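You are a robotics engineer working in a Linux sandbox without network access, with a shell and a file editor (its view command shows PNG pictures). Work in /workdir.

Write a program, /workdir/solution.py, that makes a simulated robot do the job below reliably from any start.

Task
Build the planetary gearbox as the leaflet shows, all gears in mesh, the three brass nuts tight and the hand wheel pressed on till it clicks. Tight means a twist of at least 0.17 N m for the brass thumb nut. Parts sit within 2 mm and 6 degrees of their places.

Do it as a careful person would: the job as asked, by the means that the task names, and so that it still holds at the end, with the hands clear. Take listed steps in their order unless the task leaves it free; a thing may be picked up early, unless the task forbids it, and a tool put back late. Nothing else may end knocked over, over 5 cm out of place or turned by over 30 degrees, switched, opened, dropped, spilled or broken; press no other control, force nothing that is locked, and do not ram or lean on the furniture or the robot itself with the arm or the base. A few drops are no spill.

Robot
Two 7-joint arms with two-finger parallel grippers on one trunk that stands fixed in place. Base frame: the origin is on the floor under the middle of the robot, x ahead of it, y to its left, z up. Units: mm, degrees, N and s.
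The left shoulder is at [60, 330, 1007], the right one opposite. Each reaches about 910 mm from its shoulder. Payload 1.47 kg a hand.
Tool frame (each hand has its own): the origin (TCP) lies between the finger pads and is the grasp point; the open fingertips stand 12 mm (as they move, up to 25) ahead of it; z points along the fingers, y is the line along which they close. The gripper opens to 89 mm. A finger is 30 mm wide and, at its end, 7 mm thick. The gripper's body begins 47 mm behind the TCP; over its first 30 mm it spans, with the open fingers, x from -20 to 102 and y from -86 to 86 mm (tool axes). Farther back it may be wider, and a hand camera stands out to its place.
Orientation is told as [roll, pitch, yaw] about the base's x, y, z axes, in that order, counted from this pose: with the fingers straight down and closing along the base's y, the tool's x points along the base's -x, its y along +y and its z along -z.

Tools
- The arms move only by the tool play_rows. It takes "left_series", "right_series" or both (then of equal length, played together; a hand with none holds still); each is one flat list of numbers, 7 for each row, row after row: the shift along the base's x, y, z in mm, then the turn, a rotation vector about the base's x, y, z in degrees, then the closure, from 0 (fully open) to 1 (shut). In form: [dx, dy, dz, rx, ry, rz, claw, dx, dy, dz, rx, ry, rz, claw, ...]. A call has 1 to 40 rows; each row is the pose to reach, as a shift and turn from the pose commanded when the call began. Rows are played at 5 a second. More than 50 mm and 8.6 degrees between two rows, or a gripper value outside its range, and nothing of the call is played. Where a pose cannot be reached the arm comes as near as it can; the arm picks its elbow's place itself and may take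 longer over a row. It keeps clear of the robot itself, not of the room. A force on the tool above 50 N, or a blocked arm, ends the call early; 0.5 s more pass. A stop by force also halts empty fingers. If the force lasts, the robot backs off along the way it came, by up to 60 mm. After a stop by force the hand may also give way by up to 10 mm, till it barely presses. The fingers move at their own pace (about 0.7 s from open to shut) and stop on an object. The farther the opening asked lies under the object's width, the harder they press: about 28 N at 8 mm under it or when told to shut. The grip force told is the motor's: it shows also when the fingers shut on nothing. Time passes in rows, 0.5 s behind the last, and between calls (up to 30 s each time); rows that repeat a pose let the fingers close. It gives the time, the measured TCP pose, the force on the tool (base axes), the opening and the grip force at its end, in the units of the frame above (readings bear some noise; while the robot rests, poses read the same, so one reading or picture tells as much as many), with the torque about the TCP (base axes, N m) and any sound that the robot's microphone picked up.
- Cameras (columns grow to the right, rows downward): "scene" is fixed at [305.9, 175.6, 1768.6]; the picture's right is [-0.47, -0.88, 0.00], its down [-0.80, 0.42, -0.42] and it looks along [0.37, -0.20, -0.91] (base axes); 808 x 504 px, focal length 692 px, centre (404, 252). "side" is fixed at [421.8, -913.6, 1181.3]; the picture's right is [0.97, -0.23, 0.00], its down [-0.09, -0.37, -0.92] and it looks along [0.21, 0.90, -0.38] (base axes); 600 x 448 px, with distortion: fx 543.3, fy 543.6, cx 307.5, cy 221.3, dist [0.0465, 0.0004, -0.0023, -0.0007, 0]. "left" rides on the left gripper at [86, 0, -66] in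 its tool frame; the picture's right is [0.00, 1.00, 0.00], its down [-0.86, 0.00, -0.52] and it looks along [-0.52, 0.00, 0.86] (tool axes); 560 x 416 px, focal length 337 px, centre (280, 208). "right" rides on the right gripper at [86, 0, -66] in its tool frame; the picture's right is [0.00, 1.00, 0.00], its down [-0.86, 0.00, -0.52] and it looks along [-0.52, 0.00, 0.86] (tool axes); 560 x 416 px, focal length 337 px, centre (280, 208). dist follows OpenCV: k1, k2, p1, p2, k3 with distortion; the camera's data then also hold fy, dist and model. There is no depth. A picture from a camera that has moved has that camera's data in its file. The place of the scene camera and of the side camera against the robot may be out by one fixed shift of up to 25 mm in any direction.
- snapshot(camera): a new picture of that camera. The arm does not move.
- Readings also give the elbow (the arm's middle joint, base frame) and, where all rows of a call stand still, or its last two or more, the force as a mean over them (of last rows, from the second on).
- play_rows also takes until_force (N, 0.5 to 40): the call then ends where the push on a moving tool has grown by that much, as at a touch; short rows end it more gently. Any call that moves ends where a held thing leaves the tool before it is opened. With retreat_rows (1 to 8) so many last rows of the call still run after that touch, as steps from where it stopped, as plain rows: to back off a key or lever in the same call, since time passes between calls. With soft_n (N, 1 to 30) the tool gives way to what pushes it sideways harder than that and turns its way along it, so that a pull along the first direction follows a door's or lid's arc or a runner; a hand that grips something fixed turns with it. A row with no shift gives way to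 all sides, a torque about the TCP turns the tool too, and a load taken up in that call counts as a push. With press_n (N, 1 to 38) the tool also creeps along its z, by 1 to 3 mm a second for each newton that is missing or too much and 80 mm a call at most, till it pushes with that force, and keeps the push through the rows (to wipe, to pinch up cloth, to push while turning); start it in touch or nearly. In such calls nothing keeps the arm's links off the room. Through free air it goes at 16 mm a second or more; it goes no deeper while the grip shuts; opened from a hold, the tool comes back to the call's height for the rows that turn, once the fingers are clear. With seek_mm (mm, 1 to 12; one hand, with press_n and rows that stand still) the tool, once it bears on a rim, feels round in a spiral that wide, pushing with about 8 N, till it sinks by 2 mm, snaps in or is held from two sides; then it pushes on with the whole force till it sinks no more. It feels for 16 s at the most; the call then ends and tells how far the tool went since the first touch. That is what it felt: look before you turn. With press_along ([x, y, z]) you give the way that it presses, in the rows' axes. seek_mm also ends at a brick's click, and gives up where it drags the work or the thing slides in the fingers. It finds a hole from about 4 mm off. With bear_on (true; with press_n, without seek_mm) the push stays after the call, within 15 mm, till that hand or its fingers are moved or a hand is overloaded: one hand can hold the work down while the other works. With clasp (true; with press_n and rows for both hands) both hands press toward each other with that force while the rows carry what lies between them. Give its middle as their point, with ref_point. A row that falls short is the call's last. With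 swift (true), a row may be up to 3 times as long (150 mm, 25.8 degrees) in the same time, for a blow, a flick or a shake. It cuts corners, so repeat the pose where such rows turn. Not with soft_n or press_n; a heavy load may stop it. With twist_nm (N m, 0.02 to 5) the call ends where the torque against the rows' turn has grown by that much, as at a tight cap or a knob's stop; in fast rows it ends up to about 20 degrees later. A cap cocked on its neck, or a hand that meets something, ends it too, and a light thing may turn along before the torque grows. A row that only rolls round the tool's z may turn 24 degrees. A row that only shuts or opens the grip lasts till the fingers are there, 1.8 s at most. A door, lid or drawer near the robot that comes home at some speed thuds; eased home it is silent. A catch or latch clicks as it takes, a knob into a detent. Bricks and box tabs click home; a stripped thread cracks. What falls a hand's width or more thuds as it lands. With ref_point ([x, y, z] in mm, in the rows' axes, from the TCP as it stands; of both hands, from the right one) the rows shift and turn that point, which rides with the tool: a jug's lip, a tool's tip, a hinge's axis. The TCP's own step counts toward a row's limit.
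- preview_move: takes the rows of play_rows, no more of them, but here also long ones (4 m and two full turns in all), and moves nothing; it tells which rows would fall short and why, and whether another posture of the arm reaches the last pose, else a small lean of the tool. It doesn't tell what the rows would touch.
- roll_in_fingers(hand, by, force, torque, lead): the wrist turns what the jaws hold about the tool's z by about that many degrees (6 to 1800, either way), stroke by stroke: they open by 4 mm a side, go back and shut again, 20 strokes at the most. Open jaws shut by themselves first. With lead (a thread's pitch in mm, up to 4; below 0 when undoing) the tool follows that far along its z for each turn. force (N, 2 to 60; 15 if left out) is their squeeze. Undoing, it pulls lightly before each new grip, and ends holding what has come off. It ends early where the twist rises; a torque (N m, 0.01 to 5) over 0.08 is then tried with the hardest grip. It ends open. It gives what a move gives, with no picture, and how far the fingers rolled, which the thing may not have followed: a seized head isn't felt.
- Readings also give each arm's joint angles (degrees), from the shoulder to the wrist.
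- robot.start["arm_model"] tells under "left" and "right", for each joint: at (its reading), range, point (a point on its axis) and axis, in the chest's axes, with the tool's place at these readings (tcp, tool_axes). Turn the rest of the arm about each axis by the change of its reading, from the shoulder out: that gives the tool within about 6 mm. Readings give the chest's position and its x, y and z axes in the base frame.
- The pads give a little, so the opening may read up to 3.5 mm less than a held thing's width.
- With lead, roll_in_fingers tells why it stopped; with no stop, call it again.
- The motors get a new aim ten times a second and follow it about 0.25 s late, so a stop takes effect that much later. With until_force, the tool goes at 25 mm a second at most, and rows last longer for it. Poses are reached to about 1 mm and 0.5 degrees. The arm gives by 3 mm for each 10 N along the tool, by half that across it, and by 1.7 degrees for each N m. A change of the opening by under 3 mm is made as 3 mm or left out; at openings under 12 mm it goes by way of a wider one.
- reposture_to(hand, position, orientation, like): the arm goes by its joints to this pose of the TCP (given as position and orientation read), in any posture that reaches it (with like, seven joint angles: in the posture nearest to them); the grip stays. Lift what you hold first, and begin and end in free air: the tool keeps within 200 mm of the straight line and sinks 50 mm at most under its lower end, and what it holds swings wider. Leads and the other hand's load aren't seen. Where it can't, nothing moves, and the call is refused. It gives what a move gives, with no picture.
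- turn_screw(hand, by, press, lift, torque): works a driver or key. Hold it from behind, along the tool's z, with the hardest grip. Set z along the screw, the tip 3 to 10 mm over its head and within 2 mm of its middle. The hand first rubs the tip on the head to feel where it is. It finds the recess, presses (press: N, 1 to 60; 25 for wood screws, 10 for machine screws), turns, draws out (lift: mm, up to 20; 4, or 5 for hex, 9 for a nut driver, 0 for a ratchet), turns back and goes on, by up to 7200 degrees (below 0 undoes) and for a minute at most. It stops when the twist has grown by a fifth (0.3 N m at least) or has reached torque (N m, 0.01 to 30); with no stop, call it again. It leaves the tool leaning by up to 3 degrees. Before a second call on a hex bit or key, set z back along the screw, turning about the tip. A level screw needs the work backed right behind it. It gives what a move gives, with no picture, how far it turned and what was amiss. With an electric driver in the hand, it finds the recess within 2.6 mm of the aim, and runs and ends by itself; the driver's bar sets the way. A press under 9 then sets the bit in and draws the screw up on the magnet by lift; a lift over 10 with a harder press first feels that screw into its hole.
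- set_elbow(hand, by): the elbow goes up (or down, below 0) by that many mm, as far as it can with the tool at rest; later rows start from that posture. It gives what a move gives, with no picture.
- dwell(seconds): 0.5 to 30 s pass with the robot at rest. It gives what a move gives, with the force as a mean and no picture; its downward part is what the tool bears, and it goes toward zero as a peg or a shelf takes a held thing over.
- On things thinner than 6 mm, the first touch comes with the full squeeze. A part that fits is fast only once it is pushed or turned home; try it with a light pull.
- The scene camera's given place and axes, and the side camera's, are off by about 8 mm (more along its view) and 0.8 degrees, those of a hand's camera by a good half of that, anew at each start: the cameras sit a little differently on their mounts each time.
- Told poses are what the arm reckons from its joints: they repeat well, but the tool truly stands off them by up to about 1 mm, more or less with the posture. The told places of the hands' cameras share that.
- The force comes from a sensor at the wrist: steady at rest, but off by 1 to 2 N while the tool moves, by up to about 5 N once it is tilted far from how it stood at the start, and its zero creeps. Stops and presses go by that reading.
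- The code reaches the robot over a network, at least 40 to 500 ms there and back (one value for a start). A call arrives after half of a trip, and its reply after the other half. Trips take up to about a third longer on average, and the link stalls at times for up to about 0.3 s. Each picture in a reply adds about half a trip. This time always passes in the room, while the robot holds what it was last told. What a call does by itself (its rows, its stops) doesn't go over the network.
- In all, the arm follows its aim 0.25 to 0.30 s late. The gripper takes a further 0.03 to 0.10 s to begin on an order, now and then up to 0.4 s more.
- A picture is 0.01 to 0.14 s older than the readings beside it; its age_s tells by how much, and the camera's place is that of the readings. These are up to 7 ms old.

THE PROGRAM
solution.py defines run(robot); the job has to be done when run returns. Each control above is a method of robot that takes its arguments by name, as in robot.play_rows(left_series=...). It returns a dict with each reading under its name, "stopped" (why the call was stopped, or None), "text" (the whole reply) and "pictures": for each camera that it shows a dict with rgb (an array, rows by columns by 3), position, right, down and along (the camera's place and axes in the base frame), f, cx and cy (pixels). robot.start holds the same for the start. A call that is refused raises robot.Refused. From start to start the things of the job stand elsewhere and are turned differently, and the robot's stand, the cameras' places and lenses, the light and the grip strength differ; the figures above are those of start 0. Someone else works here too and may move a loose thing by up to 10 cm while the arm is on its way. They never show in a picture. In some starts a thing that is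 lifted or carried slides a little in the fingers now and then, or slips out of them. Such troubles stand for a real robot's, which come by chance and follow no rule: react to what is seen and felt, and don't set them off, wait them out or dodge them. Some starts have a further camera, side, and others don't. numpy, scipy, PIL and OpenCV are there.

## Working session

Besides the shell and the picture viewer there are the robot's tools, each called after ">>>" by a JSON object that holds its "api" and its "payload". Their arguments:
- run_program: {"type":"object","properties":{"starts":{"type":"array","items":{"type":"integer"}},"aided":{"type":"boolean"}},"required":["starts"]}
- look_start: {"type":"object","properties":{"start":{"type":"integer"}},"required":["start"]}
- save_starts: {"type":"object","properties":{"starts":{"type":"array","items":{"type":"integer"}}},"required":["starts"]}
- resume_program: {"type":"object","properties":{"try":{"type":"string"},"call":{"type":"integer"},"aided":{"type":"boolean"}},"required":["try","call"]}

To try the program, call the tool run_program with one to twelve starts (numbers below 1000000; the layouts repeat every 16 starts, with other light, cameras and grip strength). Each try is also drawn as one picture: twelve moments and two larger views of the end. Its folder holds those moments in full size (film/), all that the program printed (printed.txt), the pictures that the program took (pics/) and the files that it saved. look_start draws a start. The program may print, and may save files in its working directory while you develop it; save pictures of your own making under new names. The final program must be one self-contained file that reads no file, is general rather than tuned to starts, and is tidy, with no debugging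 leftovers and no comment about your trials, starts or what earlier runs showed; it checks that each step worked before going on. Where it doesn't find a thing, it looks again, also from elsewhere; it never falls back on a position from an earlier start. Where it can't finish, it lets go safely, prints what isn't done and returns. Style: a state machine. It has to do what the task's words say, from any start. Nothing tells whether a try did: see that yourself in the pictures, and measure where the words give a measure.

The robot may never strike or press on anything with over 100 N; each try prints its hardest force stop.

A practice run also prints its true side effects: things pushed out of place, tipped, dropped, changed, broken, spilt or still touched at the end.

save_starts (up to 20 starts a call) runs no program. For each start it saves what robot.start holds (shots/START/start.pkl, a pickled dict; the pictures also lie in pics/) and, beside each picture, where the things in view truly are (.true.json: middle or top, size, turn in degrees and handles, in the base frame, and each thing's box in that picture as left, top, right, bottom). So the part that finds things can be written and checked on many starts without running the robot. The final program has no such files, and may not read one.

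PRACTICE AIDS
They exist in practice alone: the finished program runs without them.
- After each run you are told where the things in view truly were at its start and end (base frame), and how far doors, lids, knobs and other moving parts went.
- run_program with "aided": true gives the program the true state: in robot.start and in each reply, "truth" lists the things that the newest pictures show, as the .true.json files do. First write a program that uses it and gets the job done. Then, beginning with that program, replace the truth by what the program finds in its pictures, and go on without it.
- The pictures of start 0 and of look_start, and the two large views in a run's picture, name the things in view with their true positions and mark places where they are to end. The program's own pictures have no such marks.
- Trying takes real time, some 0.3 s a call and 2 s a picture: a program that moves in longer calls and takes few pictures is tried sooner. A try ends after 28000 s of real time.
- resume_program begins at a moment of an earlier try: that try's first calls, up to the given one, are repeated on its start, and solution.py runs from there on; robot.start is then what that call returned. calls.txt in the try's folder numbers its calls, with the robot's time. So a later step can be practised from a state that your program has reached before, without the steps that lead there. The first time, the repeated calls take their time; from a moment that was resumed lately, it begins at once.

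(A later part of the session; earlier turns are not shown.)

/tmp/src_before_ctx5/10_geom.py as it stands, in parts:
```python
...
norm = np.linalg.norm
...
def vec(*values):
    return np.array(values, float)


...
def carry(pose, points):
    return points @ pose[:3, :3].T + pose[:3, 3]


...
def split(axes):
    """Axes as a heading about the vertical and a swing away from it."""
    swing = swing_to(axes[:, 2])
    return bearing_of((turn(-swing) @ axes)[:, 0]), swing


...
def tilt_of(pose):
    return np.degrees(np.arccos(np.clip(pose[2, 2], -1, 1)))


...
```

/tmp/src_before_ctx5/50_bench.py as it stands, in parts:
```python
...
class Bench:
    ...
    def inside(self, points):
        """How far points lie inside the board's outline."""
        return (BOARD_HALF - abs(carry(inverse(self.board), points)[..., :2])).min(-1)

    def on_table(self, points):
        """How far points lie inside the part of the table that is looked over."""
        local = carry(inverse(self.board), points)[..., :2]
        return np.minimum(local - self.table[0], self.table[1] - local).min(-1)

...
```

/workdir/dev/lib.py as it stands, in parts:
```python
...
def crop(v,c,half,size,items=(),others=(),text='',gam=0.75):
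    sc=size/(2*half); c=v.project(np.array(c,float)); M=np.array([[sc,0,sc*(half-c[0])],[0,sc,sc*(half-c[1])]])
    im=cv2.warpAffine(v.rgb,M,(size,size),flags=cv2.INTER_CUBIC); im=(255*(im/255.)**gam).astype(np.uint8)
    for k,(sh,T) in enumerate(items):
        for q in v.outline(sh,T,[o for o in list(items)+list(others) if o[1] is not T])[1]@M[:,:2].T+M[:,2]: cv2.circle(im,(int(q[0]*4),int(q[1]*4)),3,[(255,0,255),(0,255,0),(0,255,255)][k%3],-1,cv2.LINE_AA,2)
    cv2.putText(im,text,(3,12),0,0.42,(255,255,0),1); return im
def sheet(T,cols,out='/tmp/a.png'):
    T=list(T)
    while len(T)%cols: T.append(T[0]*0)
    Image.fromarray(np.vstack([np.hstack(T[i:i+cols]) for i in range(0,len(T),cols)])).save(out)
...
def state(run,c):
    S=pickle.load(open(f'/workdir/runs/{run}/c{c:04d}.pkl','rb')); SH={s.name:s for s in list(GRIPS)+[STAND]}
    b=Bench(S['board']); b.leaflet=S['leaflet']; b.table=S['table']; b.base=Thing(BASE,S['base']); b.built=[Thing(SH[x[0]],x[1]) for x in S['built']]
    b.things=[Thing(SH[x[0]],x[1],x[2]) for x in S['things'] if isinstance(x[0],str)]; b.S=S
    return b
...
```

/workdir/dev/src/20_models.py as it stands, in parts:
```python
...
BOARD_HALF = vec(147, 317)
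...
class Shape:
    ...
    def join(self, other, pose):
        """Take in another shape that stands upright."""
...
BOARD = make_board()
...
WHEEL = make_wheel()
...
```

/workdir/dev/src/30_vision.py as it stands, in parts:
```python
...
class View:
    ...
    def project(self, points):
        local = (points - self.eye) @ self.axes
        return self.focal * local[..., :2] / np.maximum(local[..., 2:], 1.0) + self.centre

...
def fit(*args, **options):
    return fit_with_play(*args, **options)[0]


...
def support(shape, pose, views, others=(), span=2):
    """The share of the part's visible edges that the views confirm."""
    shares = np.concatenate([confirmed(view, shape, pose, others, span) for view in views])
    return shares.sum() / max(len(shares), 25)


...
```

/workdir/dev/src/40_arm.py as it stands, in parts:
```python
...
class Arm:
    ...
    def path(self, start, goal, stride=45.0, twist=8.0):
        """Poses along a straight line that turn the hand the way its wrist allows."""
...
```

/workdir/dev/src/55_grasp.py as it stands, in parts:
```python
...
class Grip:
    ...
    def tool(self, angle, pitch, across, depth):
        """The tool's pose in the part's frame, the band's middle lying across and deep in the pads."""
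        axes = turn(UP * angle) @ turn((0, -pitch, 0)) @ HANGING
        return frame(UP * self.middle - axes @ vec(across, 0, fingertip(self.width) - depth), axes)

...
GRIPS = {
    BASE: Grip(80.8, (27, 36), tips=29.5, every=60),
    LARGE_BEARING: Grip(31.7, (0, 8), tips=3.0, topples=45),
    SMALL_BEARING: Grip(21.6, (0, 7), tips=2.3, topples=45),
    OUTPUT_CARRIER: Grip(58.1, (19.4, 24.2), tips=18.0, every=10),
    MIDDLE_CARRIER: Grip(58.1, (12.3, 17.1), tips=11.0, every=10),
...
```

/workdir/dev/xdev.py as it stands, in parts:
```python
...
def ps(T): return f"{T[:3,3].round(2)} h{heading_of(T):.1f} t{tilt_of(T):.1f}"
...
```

```bash
cd /workdir; cat dev/src/40_arm.py dev/src/50_bench.py; cat dev/lib.py
```

```text
# ---------------------------------------------------------------- the arms

WIDEST = 89.0
WRIST_TO_TCP = 247.0
WRIST_OFFSET = 76.0
UPPER_ARM, FOREARM, FOREARM_BEND = 297.7, 351.2, 12.75


class Trouble(Exception):
    """A step did not go as planned."""


class Arm:
    """One arm with its hand and hand camera."""

    def __init__(self, robot, side):
        self.robot = robot
        self.side = side
        self.sign = 1 if side == "left" else -1
        self.reply = robot.start
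        self.shoulder = vec(*robot.start["chest position"]) + robot.start["arm_model"][side]["point"][0]
        self.trim = 0 * UP
        self.aim = self.pose
        self.opening = min(self.gap, WIDEST)
        self.mount = np.eye(4)
        self.clarity = 1.0
        self.sounds = ""
        self.camera = inverse(self.pose) @ View(robot.start["pictures"][side]).told

    def reading(self, name):
        return self.reply[f"{self.side}_{name}"]

    @property
    def pose(self):
        axes = Rotation.from_euler("xyz", self.reading("orientation"), degrees=True).as_matrix()
        return frame(self.reading("position") + self.trim, axes @ TOOL_AT_REST)

    @property
    def gap(self):
        return self.reading("finger_gap")

    @property
    def force(self):
        return vec(*self.reading("wrist_force"))

    def azimuth(self, place):
        return bearing_of(place - self.shoulder)

    def spare_reach(self, tool):
        wrist = tool[:3, 3] - WRIST_TO_TCP * tool[:3, 2] - self.shoulder
        along = wrist @ tool[:3, 2]
        return UPPER_ARM + FOREARM - np.hypot(along, norm(wrist - along * tool[:3, 2]) - WRIST_OFFSET)

    def reaches(self, tool, spare=10.0, roll=148.0):
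        """Whether the arm takes this pose with its elbow up and its wrist clear of its limits."""
        if self.spare_reach(tool) < spare:
            return False
        z = tool[:3, 2]
        flange = tool[:3, 3] - WRIST_TO_TCP * z - self.shoulder
        forearm = unit(flange)
        for _ in range(3):
            wrist = flange - WRIST_OFFSET * unit(forearm - (forearm @ z) * z)
            cosine = (wrist @ wrist + FOREARM ** 2 - UPPER_ARM ** 2) / (2 * norm(wrist) * FOREARM)
            droop = np.degrees(np.arccos(np.clip(cosine, -1, 1))) + FOREARM_BEND
            forearm = turn(unit(np.cross(UP, wrist)) * droop) @ unit(wrist)
        return (norm(wrist[:2]) > 230 and cosine < 0.995 and 22 < angle_between(forearm, z) < 150
                and angle_between(forearm - (forearm @ z) * z, tool[:3, 0]) < roll)

    def correct(self, shift):
        """From now on, take the told poses to be out by a further shift."""
        self.trim = self.trim + shift
        self.aim = shifted(self.aim, shift)

    def took(self, reply):
        """Keep the reply of a call that leaves the commanded pose where the tool stands."""
        self.reply = reply
        self.aim = self.pose
        self.sounds += str(reply.get("heard", ""))
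        return reply

    def play(self, poses, opening=None, **options):
        """Play the poses as rows. Tells whether the last one was reached."""
        self.opening = self.opening if opening is None else float(np.clip(opening, 0, WIDEST))
        rows = [float(value) for pose in poses for value in (
            *(pose[:3, 3] - self.aim[:3, 3]), *rotvec_of(pose[:3, :3] @ self.aim[:3, :3].T),
            1 - self.opening / WIDEST)]
        self.took(self.robot.play_rows(**{self.side + "_series": rows}, **options))
        miss = inverse(self.pose) @ poses[-1]
        arrived = (not self.reply["stopped"] and "press_n" not in options
                   and norm(miss[:3, 3]) < 6 and norm(rotvec_of(miss[:3, :3])) < 2.5)
        if arrived and (norm(miss[:3, 3]) < 2 or norm(self.force) > 2.5):
            self.aim = poses[-1]
        return arrived

    def path(self, start, goal, stride=45.0, twist=8.0):
        """Poses along a straight line that turn the hand the way its wrist allows."""
        ends = []
        for pose in (start, goal):
            heading, swing = split(pose[:3, :3] @ HANGING)
            azimuth = self.azimuth(pose[:3, 3])
            ends.append(np.r_[pose[:3, 3], azimuth + wrap(heading - azimuth), swing])
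        change = ends[1] - ends[0]
        count = int(np.ceil(max(1, norm(change[:3]) / stride, (abs(change[3]) + norm(change[4:])) / twist)))
        steps = [ends[0] + change * k / count for k in range(1, count + 1)]
        return [frame(step[:3], tool_axes(step[3], step[4:])) for step in steps]

    def follow(self, poses, opening=None, **options):
        return all(self.play(poses[k:k + 40], opening, **options) for k in range(0, len(poses), 40))

    def move(self, goal, opening=None, stride=45.0, **options):
        return self.follow(self.path(self.aim, goal, stride), opening, **options)

    def shift(self, shift, stride=45.0, **options):
        return self.move(shifted(self.aim, shift), stride=stride, **options)

    def set_fingers(self, opening):
        self.play([self.aim] * 2, opening)

    def within_reach(self, tool):
        """The pose, drawn toward the shoulder as far as it has to be."""
        while self.spare_reach(tool) < 8:
            tool = shifted(tool, -3 * unit((tool[:3, 3] - self.shoulder) * FLAT))
        return tool

    def unload(self):
        """Rise until the hand no longer presses."""
        for _ in range(4):
            if self.force[2] < 2:
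                break
            self.play([shifted(self.aim, UP * self.force[2] * 0.65)])
        self.aim = self.pose

    def settle(self, goal, radius=1.5):
        """Circle in on a pose, which frees the joints of their friction, until the tool is truly there."""
        aim = goal
        for _ in range(2):
            swirl = [shifted(aim, polar(radius, 72 * k) * (1 - k / 12)) for k in range(13)]
            self.follow(self.path(self.aim, aim, 4.0) + swirl)
            miss = goal[:3, 3] - self.pose[:3, 3]
            if norm(miss[:2]) < 0.4 and abs(miss[2]) < 1.2:
                break
            aim = shifted(aim, np.clip(0.8 * miss, -3, 3))

    def rest_pose(self):
        place = self.shoulder + polar(450, 20 * self.sign, -10)
        return frame(place, tool_axes(self.azimuth(place)))

    def reposture(self):
        """Go by the joints to the rest pose, with the elbow up and the wrist in the middle of its range."""
        pose = self.rest_pose()
        orientation = Rotation.from_matrix(pose[:3, :3] @ TOOL_AT_REST).as_euler("xyz", degrees=True)
        self.took(self.robot.reposture_to(hand=self.side, position=pose[:3, 3].tolist(),
                                          orientation=orientation.tolist(), like=[-20, -10, 0, 120, 0, 68, 0]))

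    def look(self):
        picture = self.robot.snapshot(camera=self.side)["pictures"][self.side]
        picture = dict(picture, position=picture["position"] + self.trim)
        return View(picture, self.mount, self.pose, self.gap, self.clarity)

    def viewpoint(self, target, distance, heading, swing=(0, 0, 0)):
        """The hand's pose that has the target in the middle of its camera's picture."""
        axes = tool_axes(heading, swing)
        return frame(target - axes @ carry(self.camera, UP * distance), axes)

    def lean(self, place, angle):
        """The swing that lets the fingers point away from the shoulder, which adds reach."""
        return angle * np.cross(unit((place - self.shoulder) * FLAT), UP)
# ---------------------------------------------------------------- what lies on the bench

HOUSING_TOP = 36.4
COUNTS = {PLANET: 6, RING: 2, NUT: 3}
STALE = 1.5
EASY_REACH = 680.0
BOX_ALLOWANCE = vec(0.8, 0.8, 1, 1, 2, 2, 2.5, 2.5, 2.5, 2.5, 2.5, 2.5, 3, 8, 6)
BOX_CORNERS = np.array(list(itertools.product((0.0, 1.0), repeat=3)))


def box_corners(pose, boxes):
    return carry(pose, boxes[..., :1, :] + BOX_CORNERS * (boxes[..., 1:, :] - boxes[..., :1, :]))


def lowest_of_hand(tool, gap):
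    return (box_corners(tool, gripper_boxes(round(gap)))[..., 2].min(1) - BOX_ALLOWANCE).min()


class Thing:
    """A part, or some other thing, where it was last seen; doubt is how far off that may be."""

    def __init__(self, shape, pose, doubt=0.0):
        self.shape = shape
        self.pose = pose
        self.doubt = doubt

    @property
    def middle(self):
        return self.shape.middle(self.pose)


class Bench:
    """The board, the loose things on and around it, and the parts built on the base, in the base's frame."""

    def __init__(self, board):
        self.board = board
        self.leaflet = None
        self.table = np.array([-BOARD_HALF - 10, BOARD_HALF + (110, 10)])
        self.base = None
        self.built = []
        self.things = []

    @property
    def level(self):
        return self.board[2, 3]

    def follow_base(self, pose):
        """Correct where the whole bench stands, now that the base's pose is better known."""
        shift = pose[:3, 3] - self.base.pose[:3, 3]
        self.board, self.leaflet = shifted(self.board, shift), shifted(self.leaflet, shift)
        self.base.pose = level_pose(pose)

    def inside(self, points):
        """How far points lie inside the board's outline."""
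        return (BOARD_HALF - abs(carry(inverse(self.board), points)[..., :2])).min(-1)

    def on_table(self, points):
        """How far points lie inside the part of the table that is looked over."""
        local = carry(inverse(self.board), points)[..., :2]
        return np.minimum(local - self.table[0], self.table[1] - local).min(-1)

    def floor(self, points):
        return np.where(self.inside(points) > 0, self.level, self.level - BOARD_THICKNESS)

    def levels(self, middles, radius):
        """The heights on which a part's lowest point may rest, each with the middles for which it can."""
        inside = self.inside(middles)
        levels = [(self.level, inside > -3), (self.level - BOARD_THICKNESS, inside < 0.6 * radius)]
        if self.base:
            over = abs(carry(inverse(self.base.pose), middles)[:, :2]).max(1) < 65
            levels += [(z, over) for z in np.arange(self.level + 10, self.top + 5, 6.5)]
        return [(level, where) for level, where in levels if where.any()]

    def gearbox(self):
        return [self.base] + [Thing(part.shape, self.base.pose @ part.pose) for part in self.built]

    def fitted(self, shape):
        return [part for part in self.built if part.shape is shape]

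    @property
    def top(self):
        """The height of the gearbox's top, not counting the studs and the shaft."""
        heights = [part.pose[2, 3] + part.shape.height for part in self.built if part.shape is not SUN]
        return self.level + max(heights + [HOUSING_TOP])

    def loose(self, shape):
        return [thing for thing in self.things if thing.shape is shape]

    def lacks(self, shape):
        return len(self.loose(shape)) + len(self.fitted(shape)) < COUNTS.get(shape, 1)

    def add(self, shape, pose):
        """Note a part; if that makes one too many of its kind, the one noted longest ago has been moved."""
        same = self.loose(shape)
        if same and not self.lacks(shape):
            same[0].doubt = STALE
        self.things.append(Thing(shape, pose))
        return self.things[-1]

    def overlaps(self, shape, pose):
        """Whether a part in this pose would take the place of something known."""
        return any(norm(thing.middle - shape.middle(pose)) < 0.5 * min(thing.shape.radius, shape.radius)
                   for thing in self.around() if thing.shape in GRIPS)

    def around(self, without=None):
        return [thing for thing in self.gearbox() + self.things if thing is not without]

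    def blockers(self, place, without=None):
        """What may hide something at a place, as (shape, pose)."""
        return [(thing.shape, thing.pose) for thing in self.around(without)
                if thing.doubt < 1 and norm((thing.middle - place)[:2]) < 70 + thing.shape.radius]

    def cloud(self, place, reach, without=None):
        """Points on everything near a place, each with its doubt as a fourth column."""
        clouds = []
        for thing in [Thing(BOARD, self.board), Thing(LEAFLET, self.leaflet, 4.0)] + self.around(without):
            points = carry(thing.pose, thing.shape.skin)
            clouds.append(np.c_[points, np.full(len(points), thing.doubt)])
        cloud = np.vstack(clouds)
        return cloud[norm(cloud[:, :2] - place[:2], axis=1) < reach]

    def clearance(self, tool, gap, cloud, load=None):
        """How much more room than it needs the hand has, with a box for its load if it has one."""
        boxes, allowance = gripper_boxes(round(gap)), BOX_ALLOWANCE
        if load is not None:
            boxes, allowance = np.vstack([boxes, load[None]]), np.r_[allowance, 1.0]
        corners = box_corners(tool, boxes)
        room = ((corners[..., 2] - self.floor(corners)).min(1) - allowance).min()
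        cloud = cloud[cloud[:, 2] > corners[..., 2].min() - 25]
        if room > 0 and len(cloud):
            points = carry(inverse(tool), cloud[:, :3]).astype(np.float32)
            for (low, high), needed in zip(boxes.astype(np.float32), allowance):
                outside = np.maximum(np.maximum(low - points, points - high), 0)
                room = min(room, (np.sqrt((outside * outside).sum(1)) - cloud[:, 3]).min() - needed)
        return room

    def route(self, arm, goal, gap, load=None, without=None):
        """Poses that lift the hand, take it across no higher than it has to be, and lower it on the goal."""
        margin, least = (15, 55) if load is None else (9, 18)
        line = [arm.aim] + arm.path(arm.aim, goal, 22.0)
        cloud = self.cloud((arm.aim[:3, 3] + goal[:3, 3]) / 2, norm((goal - arm.aim)[:2, 3]) / 2 + 170, without)
        depth = gripper_boxes(round(gap))[0] if load is None else load
        lifts = []
        for pose in line:
            near = cloud[norm(cloud[:, :2] - pose[:2, 3], axis=1) < 150]
            bottom = box_corners(pose, depth)[:, 2].min()
            lift = max(0, self.level + least - bottom)
            while lift < 200 and self.clearance(arm.within_reach(shifted(pose, UP * lift)), gap, near, load) < margin:
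                lift += 10
            lifts.append(lift)
        spacing = abs(np.arange(len(line))[:, None] - np.arange(len(line)))
        lifts = (np.array(lifts) - 12 * np.maximum(spacing - 2, 0)).max(1)
        raised = [arm.within_reach(shifted(pose, UP * lift)) for pose, lift in zip(line, lifts)]
        eased = [shifted(goal, UP * height) for height in (14, 6, 2) if height < lifts[-1]]
        corners = [arm.aim] + raised + raised[-1:] + eased + [goal]
        return [pose for a, b in zip(corners, corners[1:]) for pose in arm.path(a, b, 30.0, 8.3)]

    def viewpoints(self, arm, target, distance):
        """Poses, one for each side it can be seen from, in which the open hand looks at a target."""
        cloud, poses = self.cloud(target, 220), []
        for side in range(-135, 136, 45):
            for farther, lean in sorted(itertools.product((0, 25, 50, 80), range(0, 41, 5)), key=sum):
                pose = arm.viewpoint(target, distance + farther, arm.azimuth(target) + side, arm.lean(target, lean))
                if arm.reaches(pose) and self.clearance(pose, WIDEST, cloud) > 12:
                    poses.append(pose)
                    break
        return poses

    def free_spots(self, arm, part, keep_off, takers):
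        """Places where an arm can set a part down within easy reach of one of the takers, the best first."""
        grid = np.array([(x, y, 0.0) for x in np.arange(35 - BOARD_HALF[0], BOARD_HALF[0], 12)
                         for y in np.arange(-BOARD_HALF[1] - 130, BOARD_HALF[1] + 131, 12)])
        spots = carry(self.board, grid)
        spots[:, 2] = self.floor(spots)
        spots = spots[np.any([norm((spots - taker.shoulder)[:, :2], axis=1) < EASY_REACH for taker in takers], 0)]
        stretch = np.maximum(norm((spots - arm.shoulder)[:, :2], axis=1) - EASY_REACH, 0)
        inside = self.inside(spots)
        room = np.minimum(np.where(inside > 0, inside + 8, -inside), self.on_table(spots) - 15)
        for thing in self.around(part) + list(keep_off):
            away = norm((spots - thing.pose[:3, 3])[:, :2], axis=1) - thing.shape.radius - thing.doubt
            room = np.minimum(room, away - (12 if thing.shape is BASE else 0))
        room -= part.shape.radius
        merit = (np.minimum(room, 35) - 0.03 * norm(spots - part.middle, axis=1) - 0.4 * stretch
                 - 8 * (spots[:, 2] < self.level - 1))
        chosen = []
        for k in np.argsort(-merit):
            if room[k] > 4 and stretch[k] < 110 and len(chosen) < 3 and all(norm(spots[k] - s) > 40 for s in chosen):
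                chosen.append(spots[k])
        return chosen
"""dev: load the sources as one module"""
import glob,pickle,sys,os,time,json
for _f in sorted(glob.glob('/workdir/dev/src/*.py')): exec(compile(open(_f).read(),_f,'exec'))
from PIL import Image
np.set_printoptions(suppress=True,precision=2,linewidth=200)
def lv(f,mount=None):
    p=pickle.load(open(f,'rb'))
    if 'png' in p: p['rgb']=cv2.imdecode(p['png'],1)
    return View(p,p.get('mount') if mount is None else mount,frame(p['tcp'],p['R']) if 'tcp' in p else None,p.get('gap',0),p.get('clarity',1.0))
def ps(T): return f"{T[:3,3].round(2)} h{heading_of(T):.1f} t{tilt_of(T):.1f}"
def crop(v,c,half,size,items=(),others=(),text='',gam=0.75):
    sc=size/(2*half); c=v.project(np.array(c,float)); M=np.array([[sc,0,sc*(half-c[0])],[0,sc,sc*(half-c[1])]])
    im=cv2.warpAffine(v.rgb,M,(size,size),flags=cv2.INTER_CUBIC); im=(255*(im/255.)**gam).astype(np.uint8)
    for k,(sh,T) in enumerate(items):
        for q in v.outline(sh,T,[o for o in list(items)+list(others) if o[1] is not T])[1]@M[:,:2].T+M[:,2]: cv2.circle(im,(int(q[0]*4),int(q[1]*4)),3,[(255,0,255),(0,255,0),(0,255,255)][k%3],-1,cv2.LINE_AA,2)
    cv2.putText(im,text,(3,12),0,0.42,(255,255,0),1); return im
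def sheet(T,cols,out='/tmp/a.png'):
    T=list(T)
    while len(T)%cols: T.append(T[0]*0)
    Image.fromarray(np.vstack([np.hstack(T[i:i+cols]) for i in range(0,len(T),cols)])).save(out)
def truth(i):
    T={}
    for f in glob.glob(f'/workdir/shots/{i%16}/pics/*.true.json'):
        d=json.load(open(f)); d=d if isinstance(d,list) else [x for x in d.values() if isinstance(x,list)][0]
        for t in d: T[(t['name'],tuple(t['centre']))]=t
    return sorted(T.values(),key=lambda t:t['name']!='gearbox base')
NAMES={'gearbox base':BASE,'large bearing':LARGE_BEARING,'output carrier':OUTPUT_CARRIER,'middle carrier':MIDDLE_CARRIER,'planet gear':PLANET,'ring gear':RING,'input sun gear':SUN,'gearbox cover':COVER,'small bearing':SMALL_BEARING,'shaft spacer':SPACER}
def survey(s):
    """bench and views of a saved survey"""
    d=f'/workdir/runs/014_start{s}'
    if not os.path.exists(d): d=f'/workdir/runs/013_start{s}'
    S=pickle.load(open(d+'/S.pkl','rb')); b=Bench(S['board']); b.leaflet=S['leaflet']; b.base=Thing(BASE,S['right']['base']); V=[]
    b.board[2,3]=b.base.pose[2,3]; b.leaflet[2,3]=b.board[2,3]-14
    if not os.path.exists(d+'/S2.pkl'):
        for side in ('left','right'):
            C=[lv(f'{d}/v{n:03d}.pkl',np.eye(4)) for n in S[side]['cal']]
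            for v in C: read(b,v)
            M=[find_base(b,v,b.base.pose[:3,3],45,(-12,0,12),[0]).pose for v in C]; P=b.base.pose
            P,S[side]['mount']=calibrate(C,M,shifted(P,UP*((754 if '013' in d else S[side]['base'][2,3]+2)-P[2,3])),True); b.follow_base(P)
        V=[lv(f'{d}/v{n:03d}.pkl',S[side]['mount']) for side in ('left','right') for n in S[side]['cal']+S[side]['sur']]
        B=fit(BOARD,b.board,V,vec(10,10,.01,.01,.01,2),(10,7,5,3,2))
        pickle.dump((S,B,B@inverse(b.board)@b.leaflet,b.base.pose),open(d+'/S2.pkl','wb'))
    S,b.board,b.leaflet,b.base.pose=pickle.load(open(d+'/S2.pkl','rb'))
    V=[lv(f'{d}/v{n:03d}.pkl',S[side]['mount']) for side in ('left','right') for n in S[side]['cal']+S[side]['sur']]
    U=[v for k,v in enumerate(V) if k%9>4]
    for v in U: read(b,v)
    b.table=table_around(b,U)
    for v in V: read(b,v)
    return b,V
def state(run,c):
    S=pickle.load(open(f'/workdir/runs/{run}/c{c:04d}.pkl','rb')); SH={s.name:s for s in list(GRIPS)+[STAND]}
    b=Bench(S['board']); b.leaflet=S['leaflet']; b.table=S['table']; b.base=Thing(BASE,S['base']); b.built=[Thing(SH[x[0]],x[1]) for x in S['built']]
    b.things=[Thing(SH[x[0]],x[1],x[2]) for x in S['things'] if isinstance(x[0],str)]; b.S=S
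    return b
def rv(run,n): return lv(f'/workdir/runs/{run}/v{n:03d}.pkl')
import re
def loads(run):
    """(shape, held at grip, [view numbers]) from a log"""
    SH={s.name:s for s in GRIPS}; out=[]
    for l in open(f'/workdir/runs/{run}/log.txt'):
        m=re.match(r'\s+grip (.*?) (left|right) g\S+ F\[[^]]*\] \[([-\d\. ]+)\] p([-\d.]+) r([-\d.]+) h([-\d.]+)',l)
        if m:
            p,r,h=map(float,m.groups()[3:]); z=unit(vec(np.tan(np.radians(p)),np.tan(np.radians(r)),-1)); x=vec(np.cos(np.radians(h)),-np.sin(np.radians(h)),0); x=unit(x-z*(x@z))
            out.append((SH[m.group(1)],frame(np.array(m.group(3).split(),float),np.c_[x,np.cross(z,x),z]),[]))
        m=re.match(r'\s+held v(\d+)',l)
        if m and out: out[-1][2].append(int(m.group(1)))
    return out
class FakeRobot:
    start=pickle.load(open('/workdir/shots/0/start.pkl','rb'))
def arms_of(b):
    A=[Arm(FakeRobot,s) for s in ('left','right')]
    for a,x in zip(A,b.S['arms']): a.mount,a.camera,a.aim,a.opening,a.shoulder,a.trim,a.clarity=(*x,1.0)[:7]
    return A
```

View /workdir/runs/022_start46/film.png

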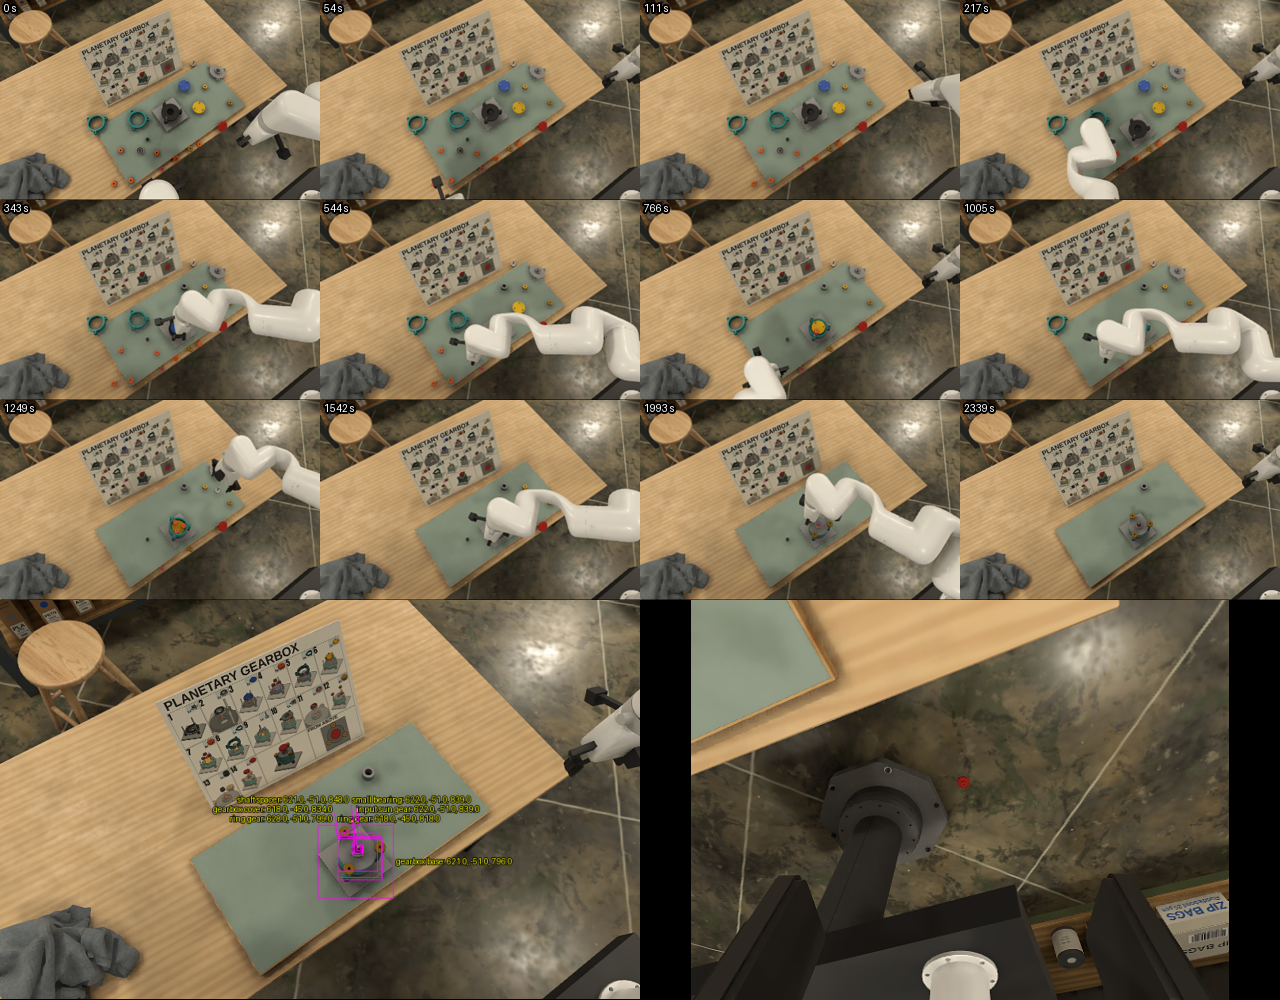

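```bash
cd /workdir; dev/py <<'E'
run='022_start46'
b=state(run,48); w=[t for t in b.things if t.shape is WHEEL][0]; print(ps(w.pose), b.inside(w.middle), b.on_table(w.middle), b.table, ps(b.board))
T=[]
for n in range(1,230):
    try: v=rv(run,n)
    except Exception as e: continue
    p=v.project(w.middle)
    if 20<p[0]<540 and 20<p[1]<396 :
        d=norm(v.tool[:3,3]-w.middle)
        print(n,end=' ')
        T.append(crop(v,w.middle,45,160,[(WHEEL,w.pose)][:0],text=str(n)))
print(len(T))
sheet(T[::max(1,len(T)//40)][:48],8)
E
```

```text
[ 536.29 -228.16  750.18] h16.8 t48.0 -13.377651393827705 15.622348606172295 [[-176. -484.]
 [ 257.  484.]] [686.32 -66.43 753.6 ] h1.1 t0.0
1 4 5 12 13 15 16 19 20 23 42 44 57 58 59 68 74 75 76 78 79 80 85 109 110 111 112 113 119 120 121 124 146 147 148 150 151 152 156 158 159 160 161 167 168 169 175 176 177 180 185 186 189 190 191 192 193 199 204 205 206 208 209 210 211 212 216 217 220 221 226 227 72
```

```bash
cd /workdir; dev/py <<'E'
run='022_start46'
b=state(run,48); w=[t for t in b.things if t.shape is WHEEL][0]
T=[]
for n in [12,15,19,42,57,75,78,109,112,120,146,150,156,160,167,169,175,177,180,185,186,189,190,191]:
    v=rv(run,n)
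    T.append(crop(v,w.middle,50,200,[(WHEEL,w.pose)],text=str(n)))
sheet(T,6)
E
```

```text
(no output)
```

View /tmp/a.png

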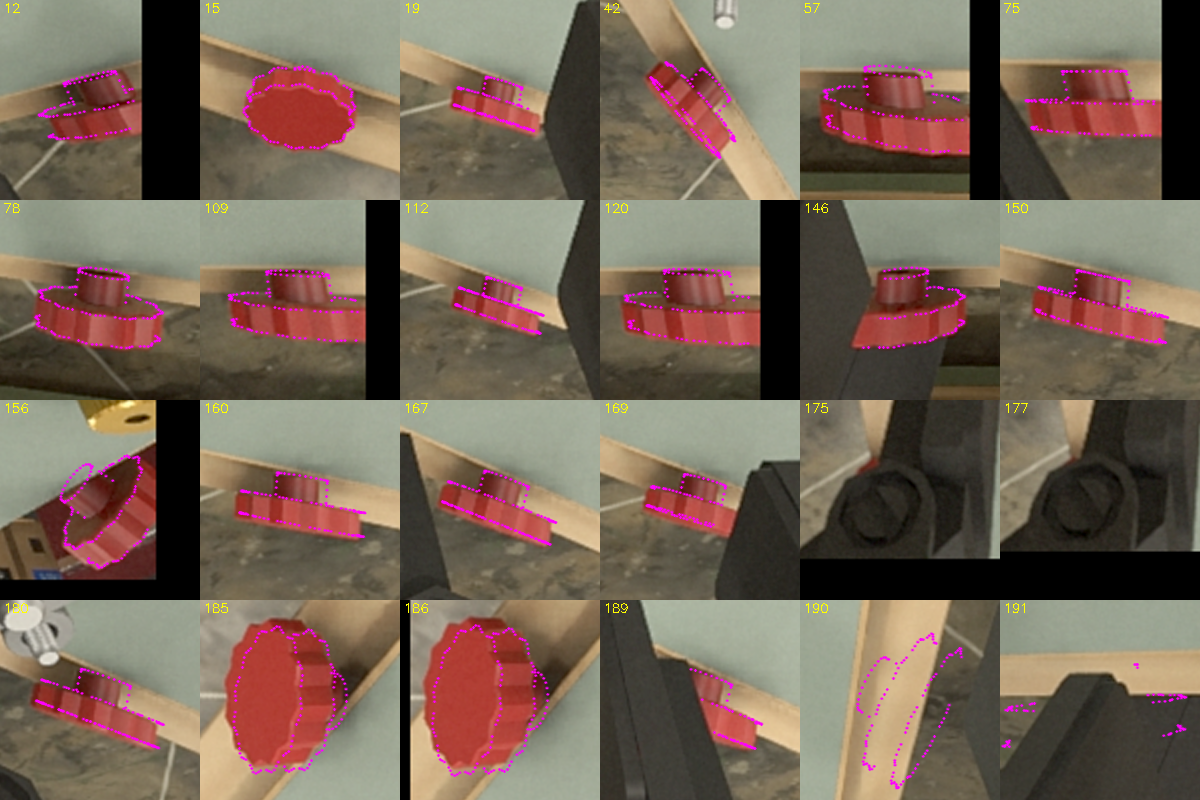

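```bash
cd /workdir; dev/py <<'E'
run='022_start46'
b=state(run,48); w=[t for t in b.things if t.shape is WHEEL][0]
for ns in ([15,19],[42,57],[75,78],[109,112],[146,150],[160,167],[169,180],[180,185,186]):
    V=[rv(run,n) for n in ns]
    P=fit(WHEEL,w.pose,V,vec(4,4,2,5,5,5))
    B=fit(BOARD,b.board,V,vec(10,10,.01,.01,.01,2),(5,3,2))
    pts=carry(P,WHEEL.skin); lo=pts[pts[:,2].argmin()]
    print(ns,ps(P),'low',lo.round(1),'sup %.2f'%support(WHEEL,P,V),'| board',ps(B))
import glob
for run in sorted(glob.glob('/workdir/runs/02[12]_start*')+glob.glob('/workdir/runs/019_*')):
    r=os.path.basename(run); c=sorted(glob.glob(run+'/c0*.pkl'))[0]; b=state(r,int(c[-8:-4]))
    out=[]
    for t in b.things:
        if t.shape in GRIPS and b.on_table(t.middle)<t.shape.radius+8:
            pts=carry(t.pose,t.shape.skin); lo=pts[pts[:,2].argmin()]
            out.append(f'{t.shape.name} t{tilt_of(t.pose):.0f} mid{b.on_table(t.middle):.0f} low{b.on_table(lo):.0f} in{b.inside(t.middle):.0f}')
    print(r,int(r.split('start')[1])%16,b.table[0]+BOARD_HALF,'|',' ; '.join(out))
E
```

```text
[15, 19] [ 535.18 -227.78  751.52] h17.6 t48.0 low [ 511.8 -228.8  740.7] sup 0.60 | board [685.86 -66.66 753.6 ] h0.5 t0.0
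[42, 57] [ 535.61 -225.59  751.12] h17.8 t46.2 low [ 511.9 -226.7  741.1] sup 0.55 | board [685.86 -71.34 753.6 ] h0.6 t0.0
[75, 78] [ 537.21 -226.48  751.14] h18.6 t46.9 low [ 513.6 -227.8  740.8] sup 0.58 | board [686.11 -66.26 753.6 ] h1.2 t0.0
[109, 112] [ 535.79 -226.97  750.1 ] h16.2 t48.2 low [ 512.4 -227.3  739.3] sup 0.40 | board [686.21 -64.17 753.6 ] h0.9 t0.0
[146, 150] [ 535.64 -227.72  750.35] h17.3 t46.0 low [ 511.8 -228.6  740.4] sup 0.52 | board [686.83 -67.54 753.6 ] h0.8 t0.0
[160, 167] [ 535.47 -226.35  751.86] h16.2 t44.5 low [ 511.4 -226.7  742.5] sup 0.58 | board [685.8  -65.74 753.6 ] h0.8 t0.0
[169, 180] [ 534.11 -226.67  750.53] h15.6 t44.8 low [ 510.1 -226.8  741.1] sup 0.60 | board [687.07 -65.91 753.6 ] h0.6 t0.0
[180, 185, 186] [ 533.01 -227.32  748.97] h15.5 t43.5 low [ 508.8 -227.4  740. ] sup 0.70 | board [685.72 -66.48 753.6 ] h0.5 t0.0
019_start0 0 [ -41. -167.] | planet t0 mid18 low27 in-23 ; nut t0 mid18 low24 in-23
019_start10 10 [ -41. -167.] | large bearing t0 mid19 low13 in-22
019_start12 12 [ -42. -167.] | nut t0 mid19 low25 in-23
019_start13 13 [ -42. -167.] | 
019_start3 3 [ -42. -167.] | nut t0 mid14 low20 in-28
021_start36 4 [ -42. -167.] | 
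022_start33 1 [ -41. -167.] | planet t0 mid16 low27 in-25 ; input sun t0 mid18 low29 in-23
022_start34 2 [ -41. -167.] | planet t0 mid16 low25 in-25 ; small bearing t0 mid13 low23 in-28
022_start37 5 [ -42. -167.] | nut t0 mid19 low25 in-23 ; nut t178 mid7 low-2 in-35
022_start38 6 [ -43. -167.] | input sun t0 mid18 low26 in-25
022_start39 7 [ -42. -167.] | 
022_start40 8 [ -43. -167.] | large bearing t0 mid17 low32 in-26
022_start41 9 [ -26. -167.] | 
022_start42 10 [ -42. -167.] | large bearing t0 mid19 low26 in-23
022_start43 11 [ -43. -167.] | hand wheel t21 mid27 low22 in-16 ; spacer t0 mid10 low12 in-33
022_start46 14 [ -29. -167.] | nut t6 mid15 low21 in-14 ; planet t53 mid20 low16 in-9 ; small bearing t12 mid16 low7 in-13 ; hand wheel t48 mid16 low-1 in-13 ; planet t0 mid7 low20 in-22
022_start47 15 [ -42. -167.] | nut t178 mid4 low9 in-38
```

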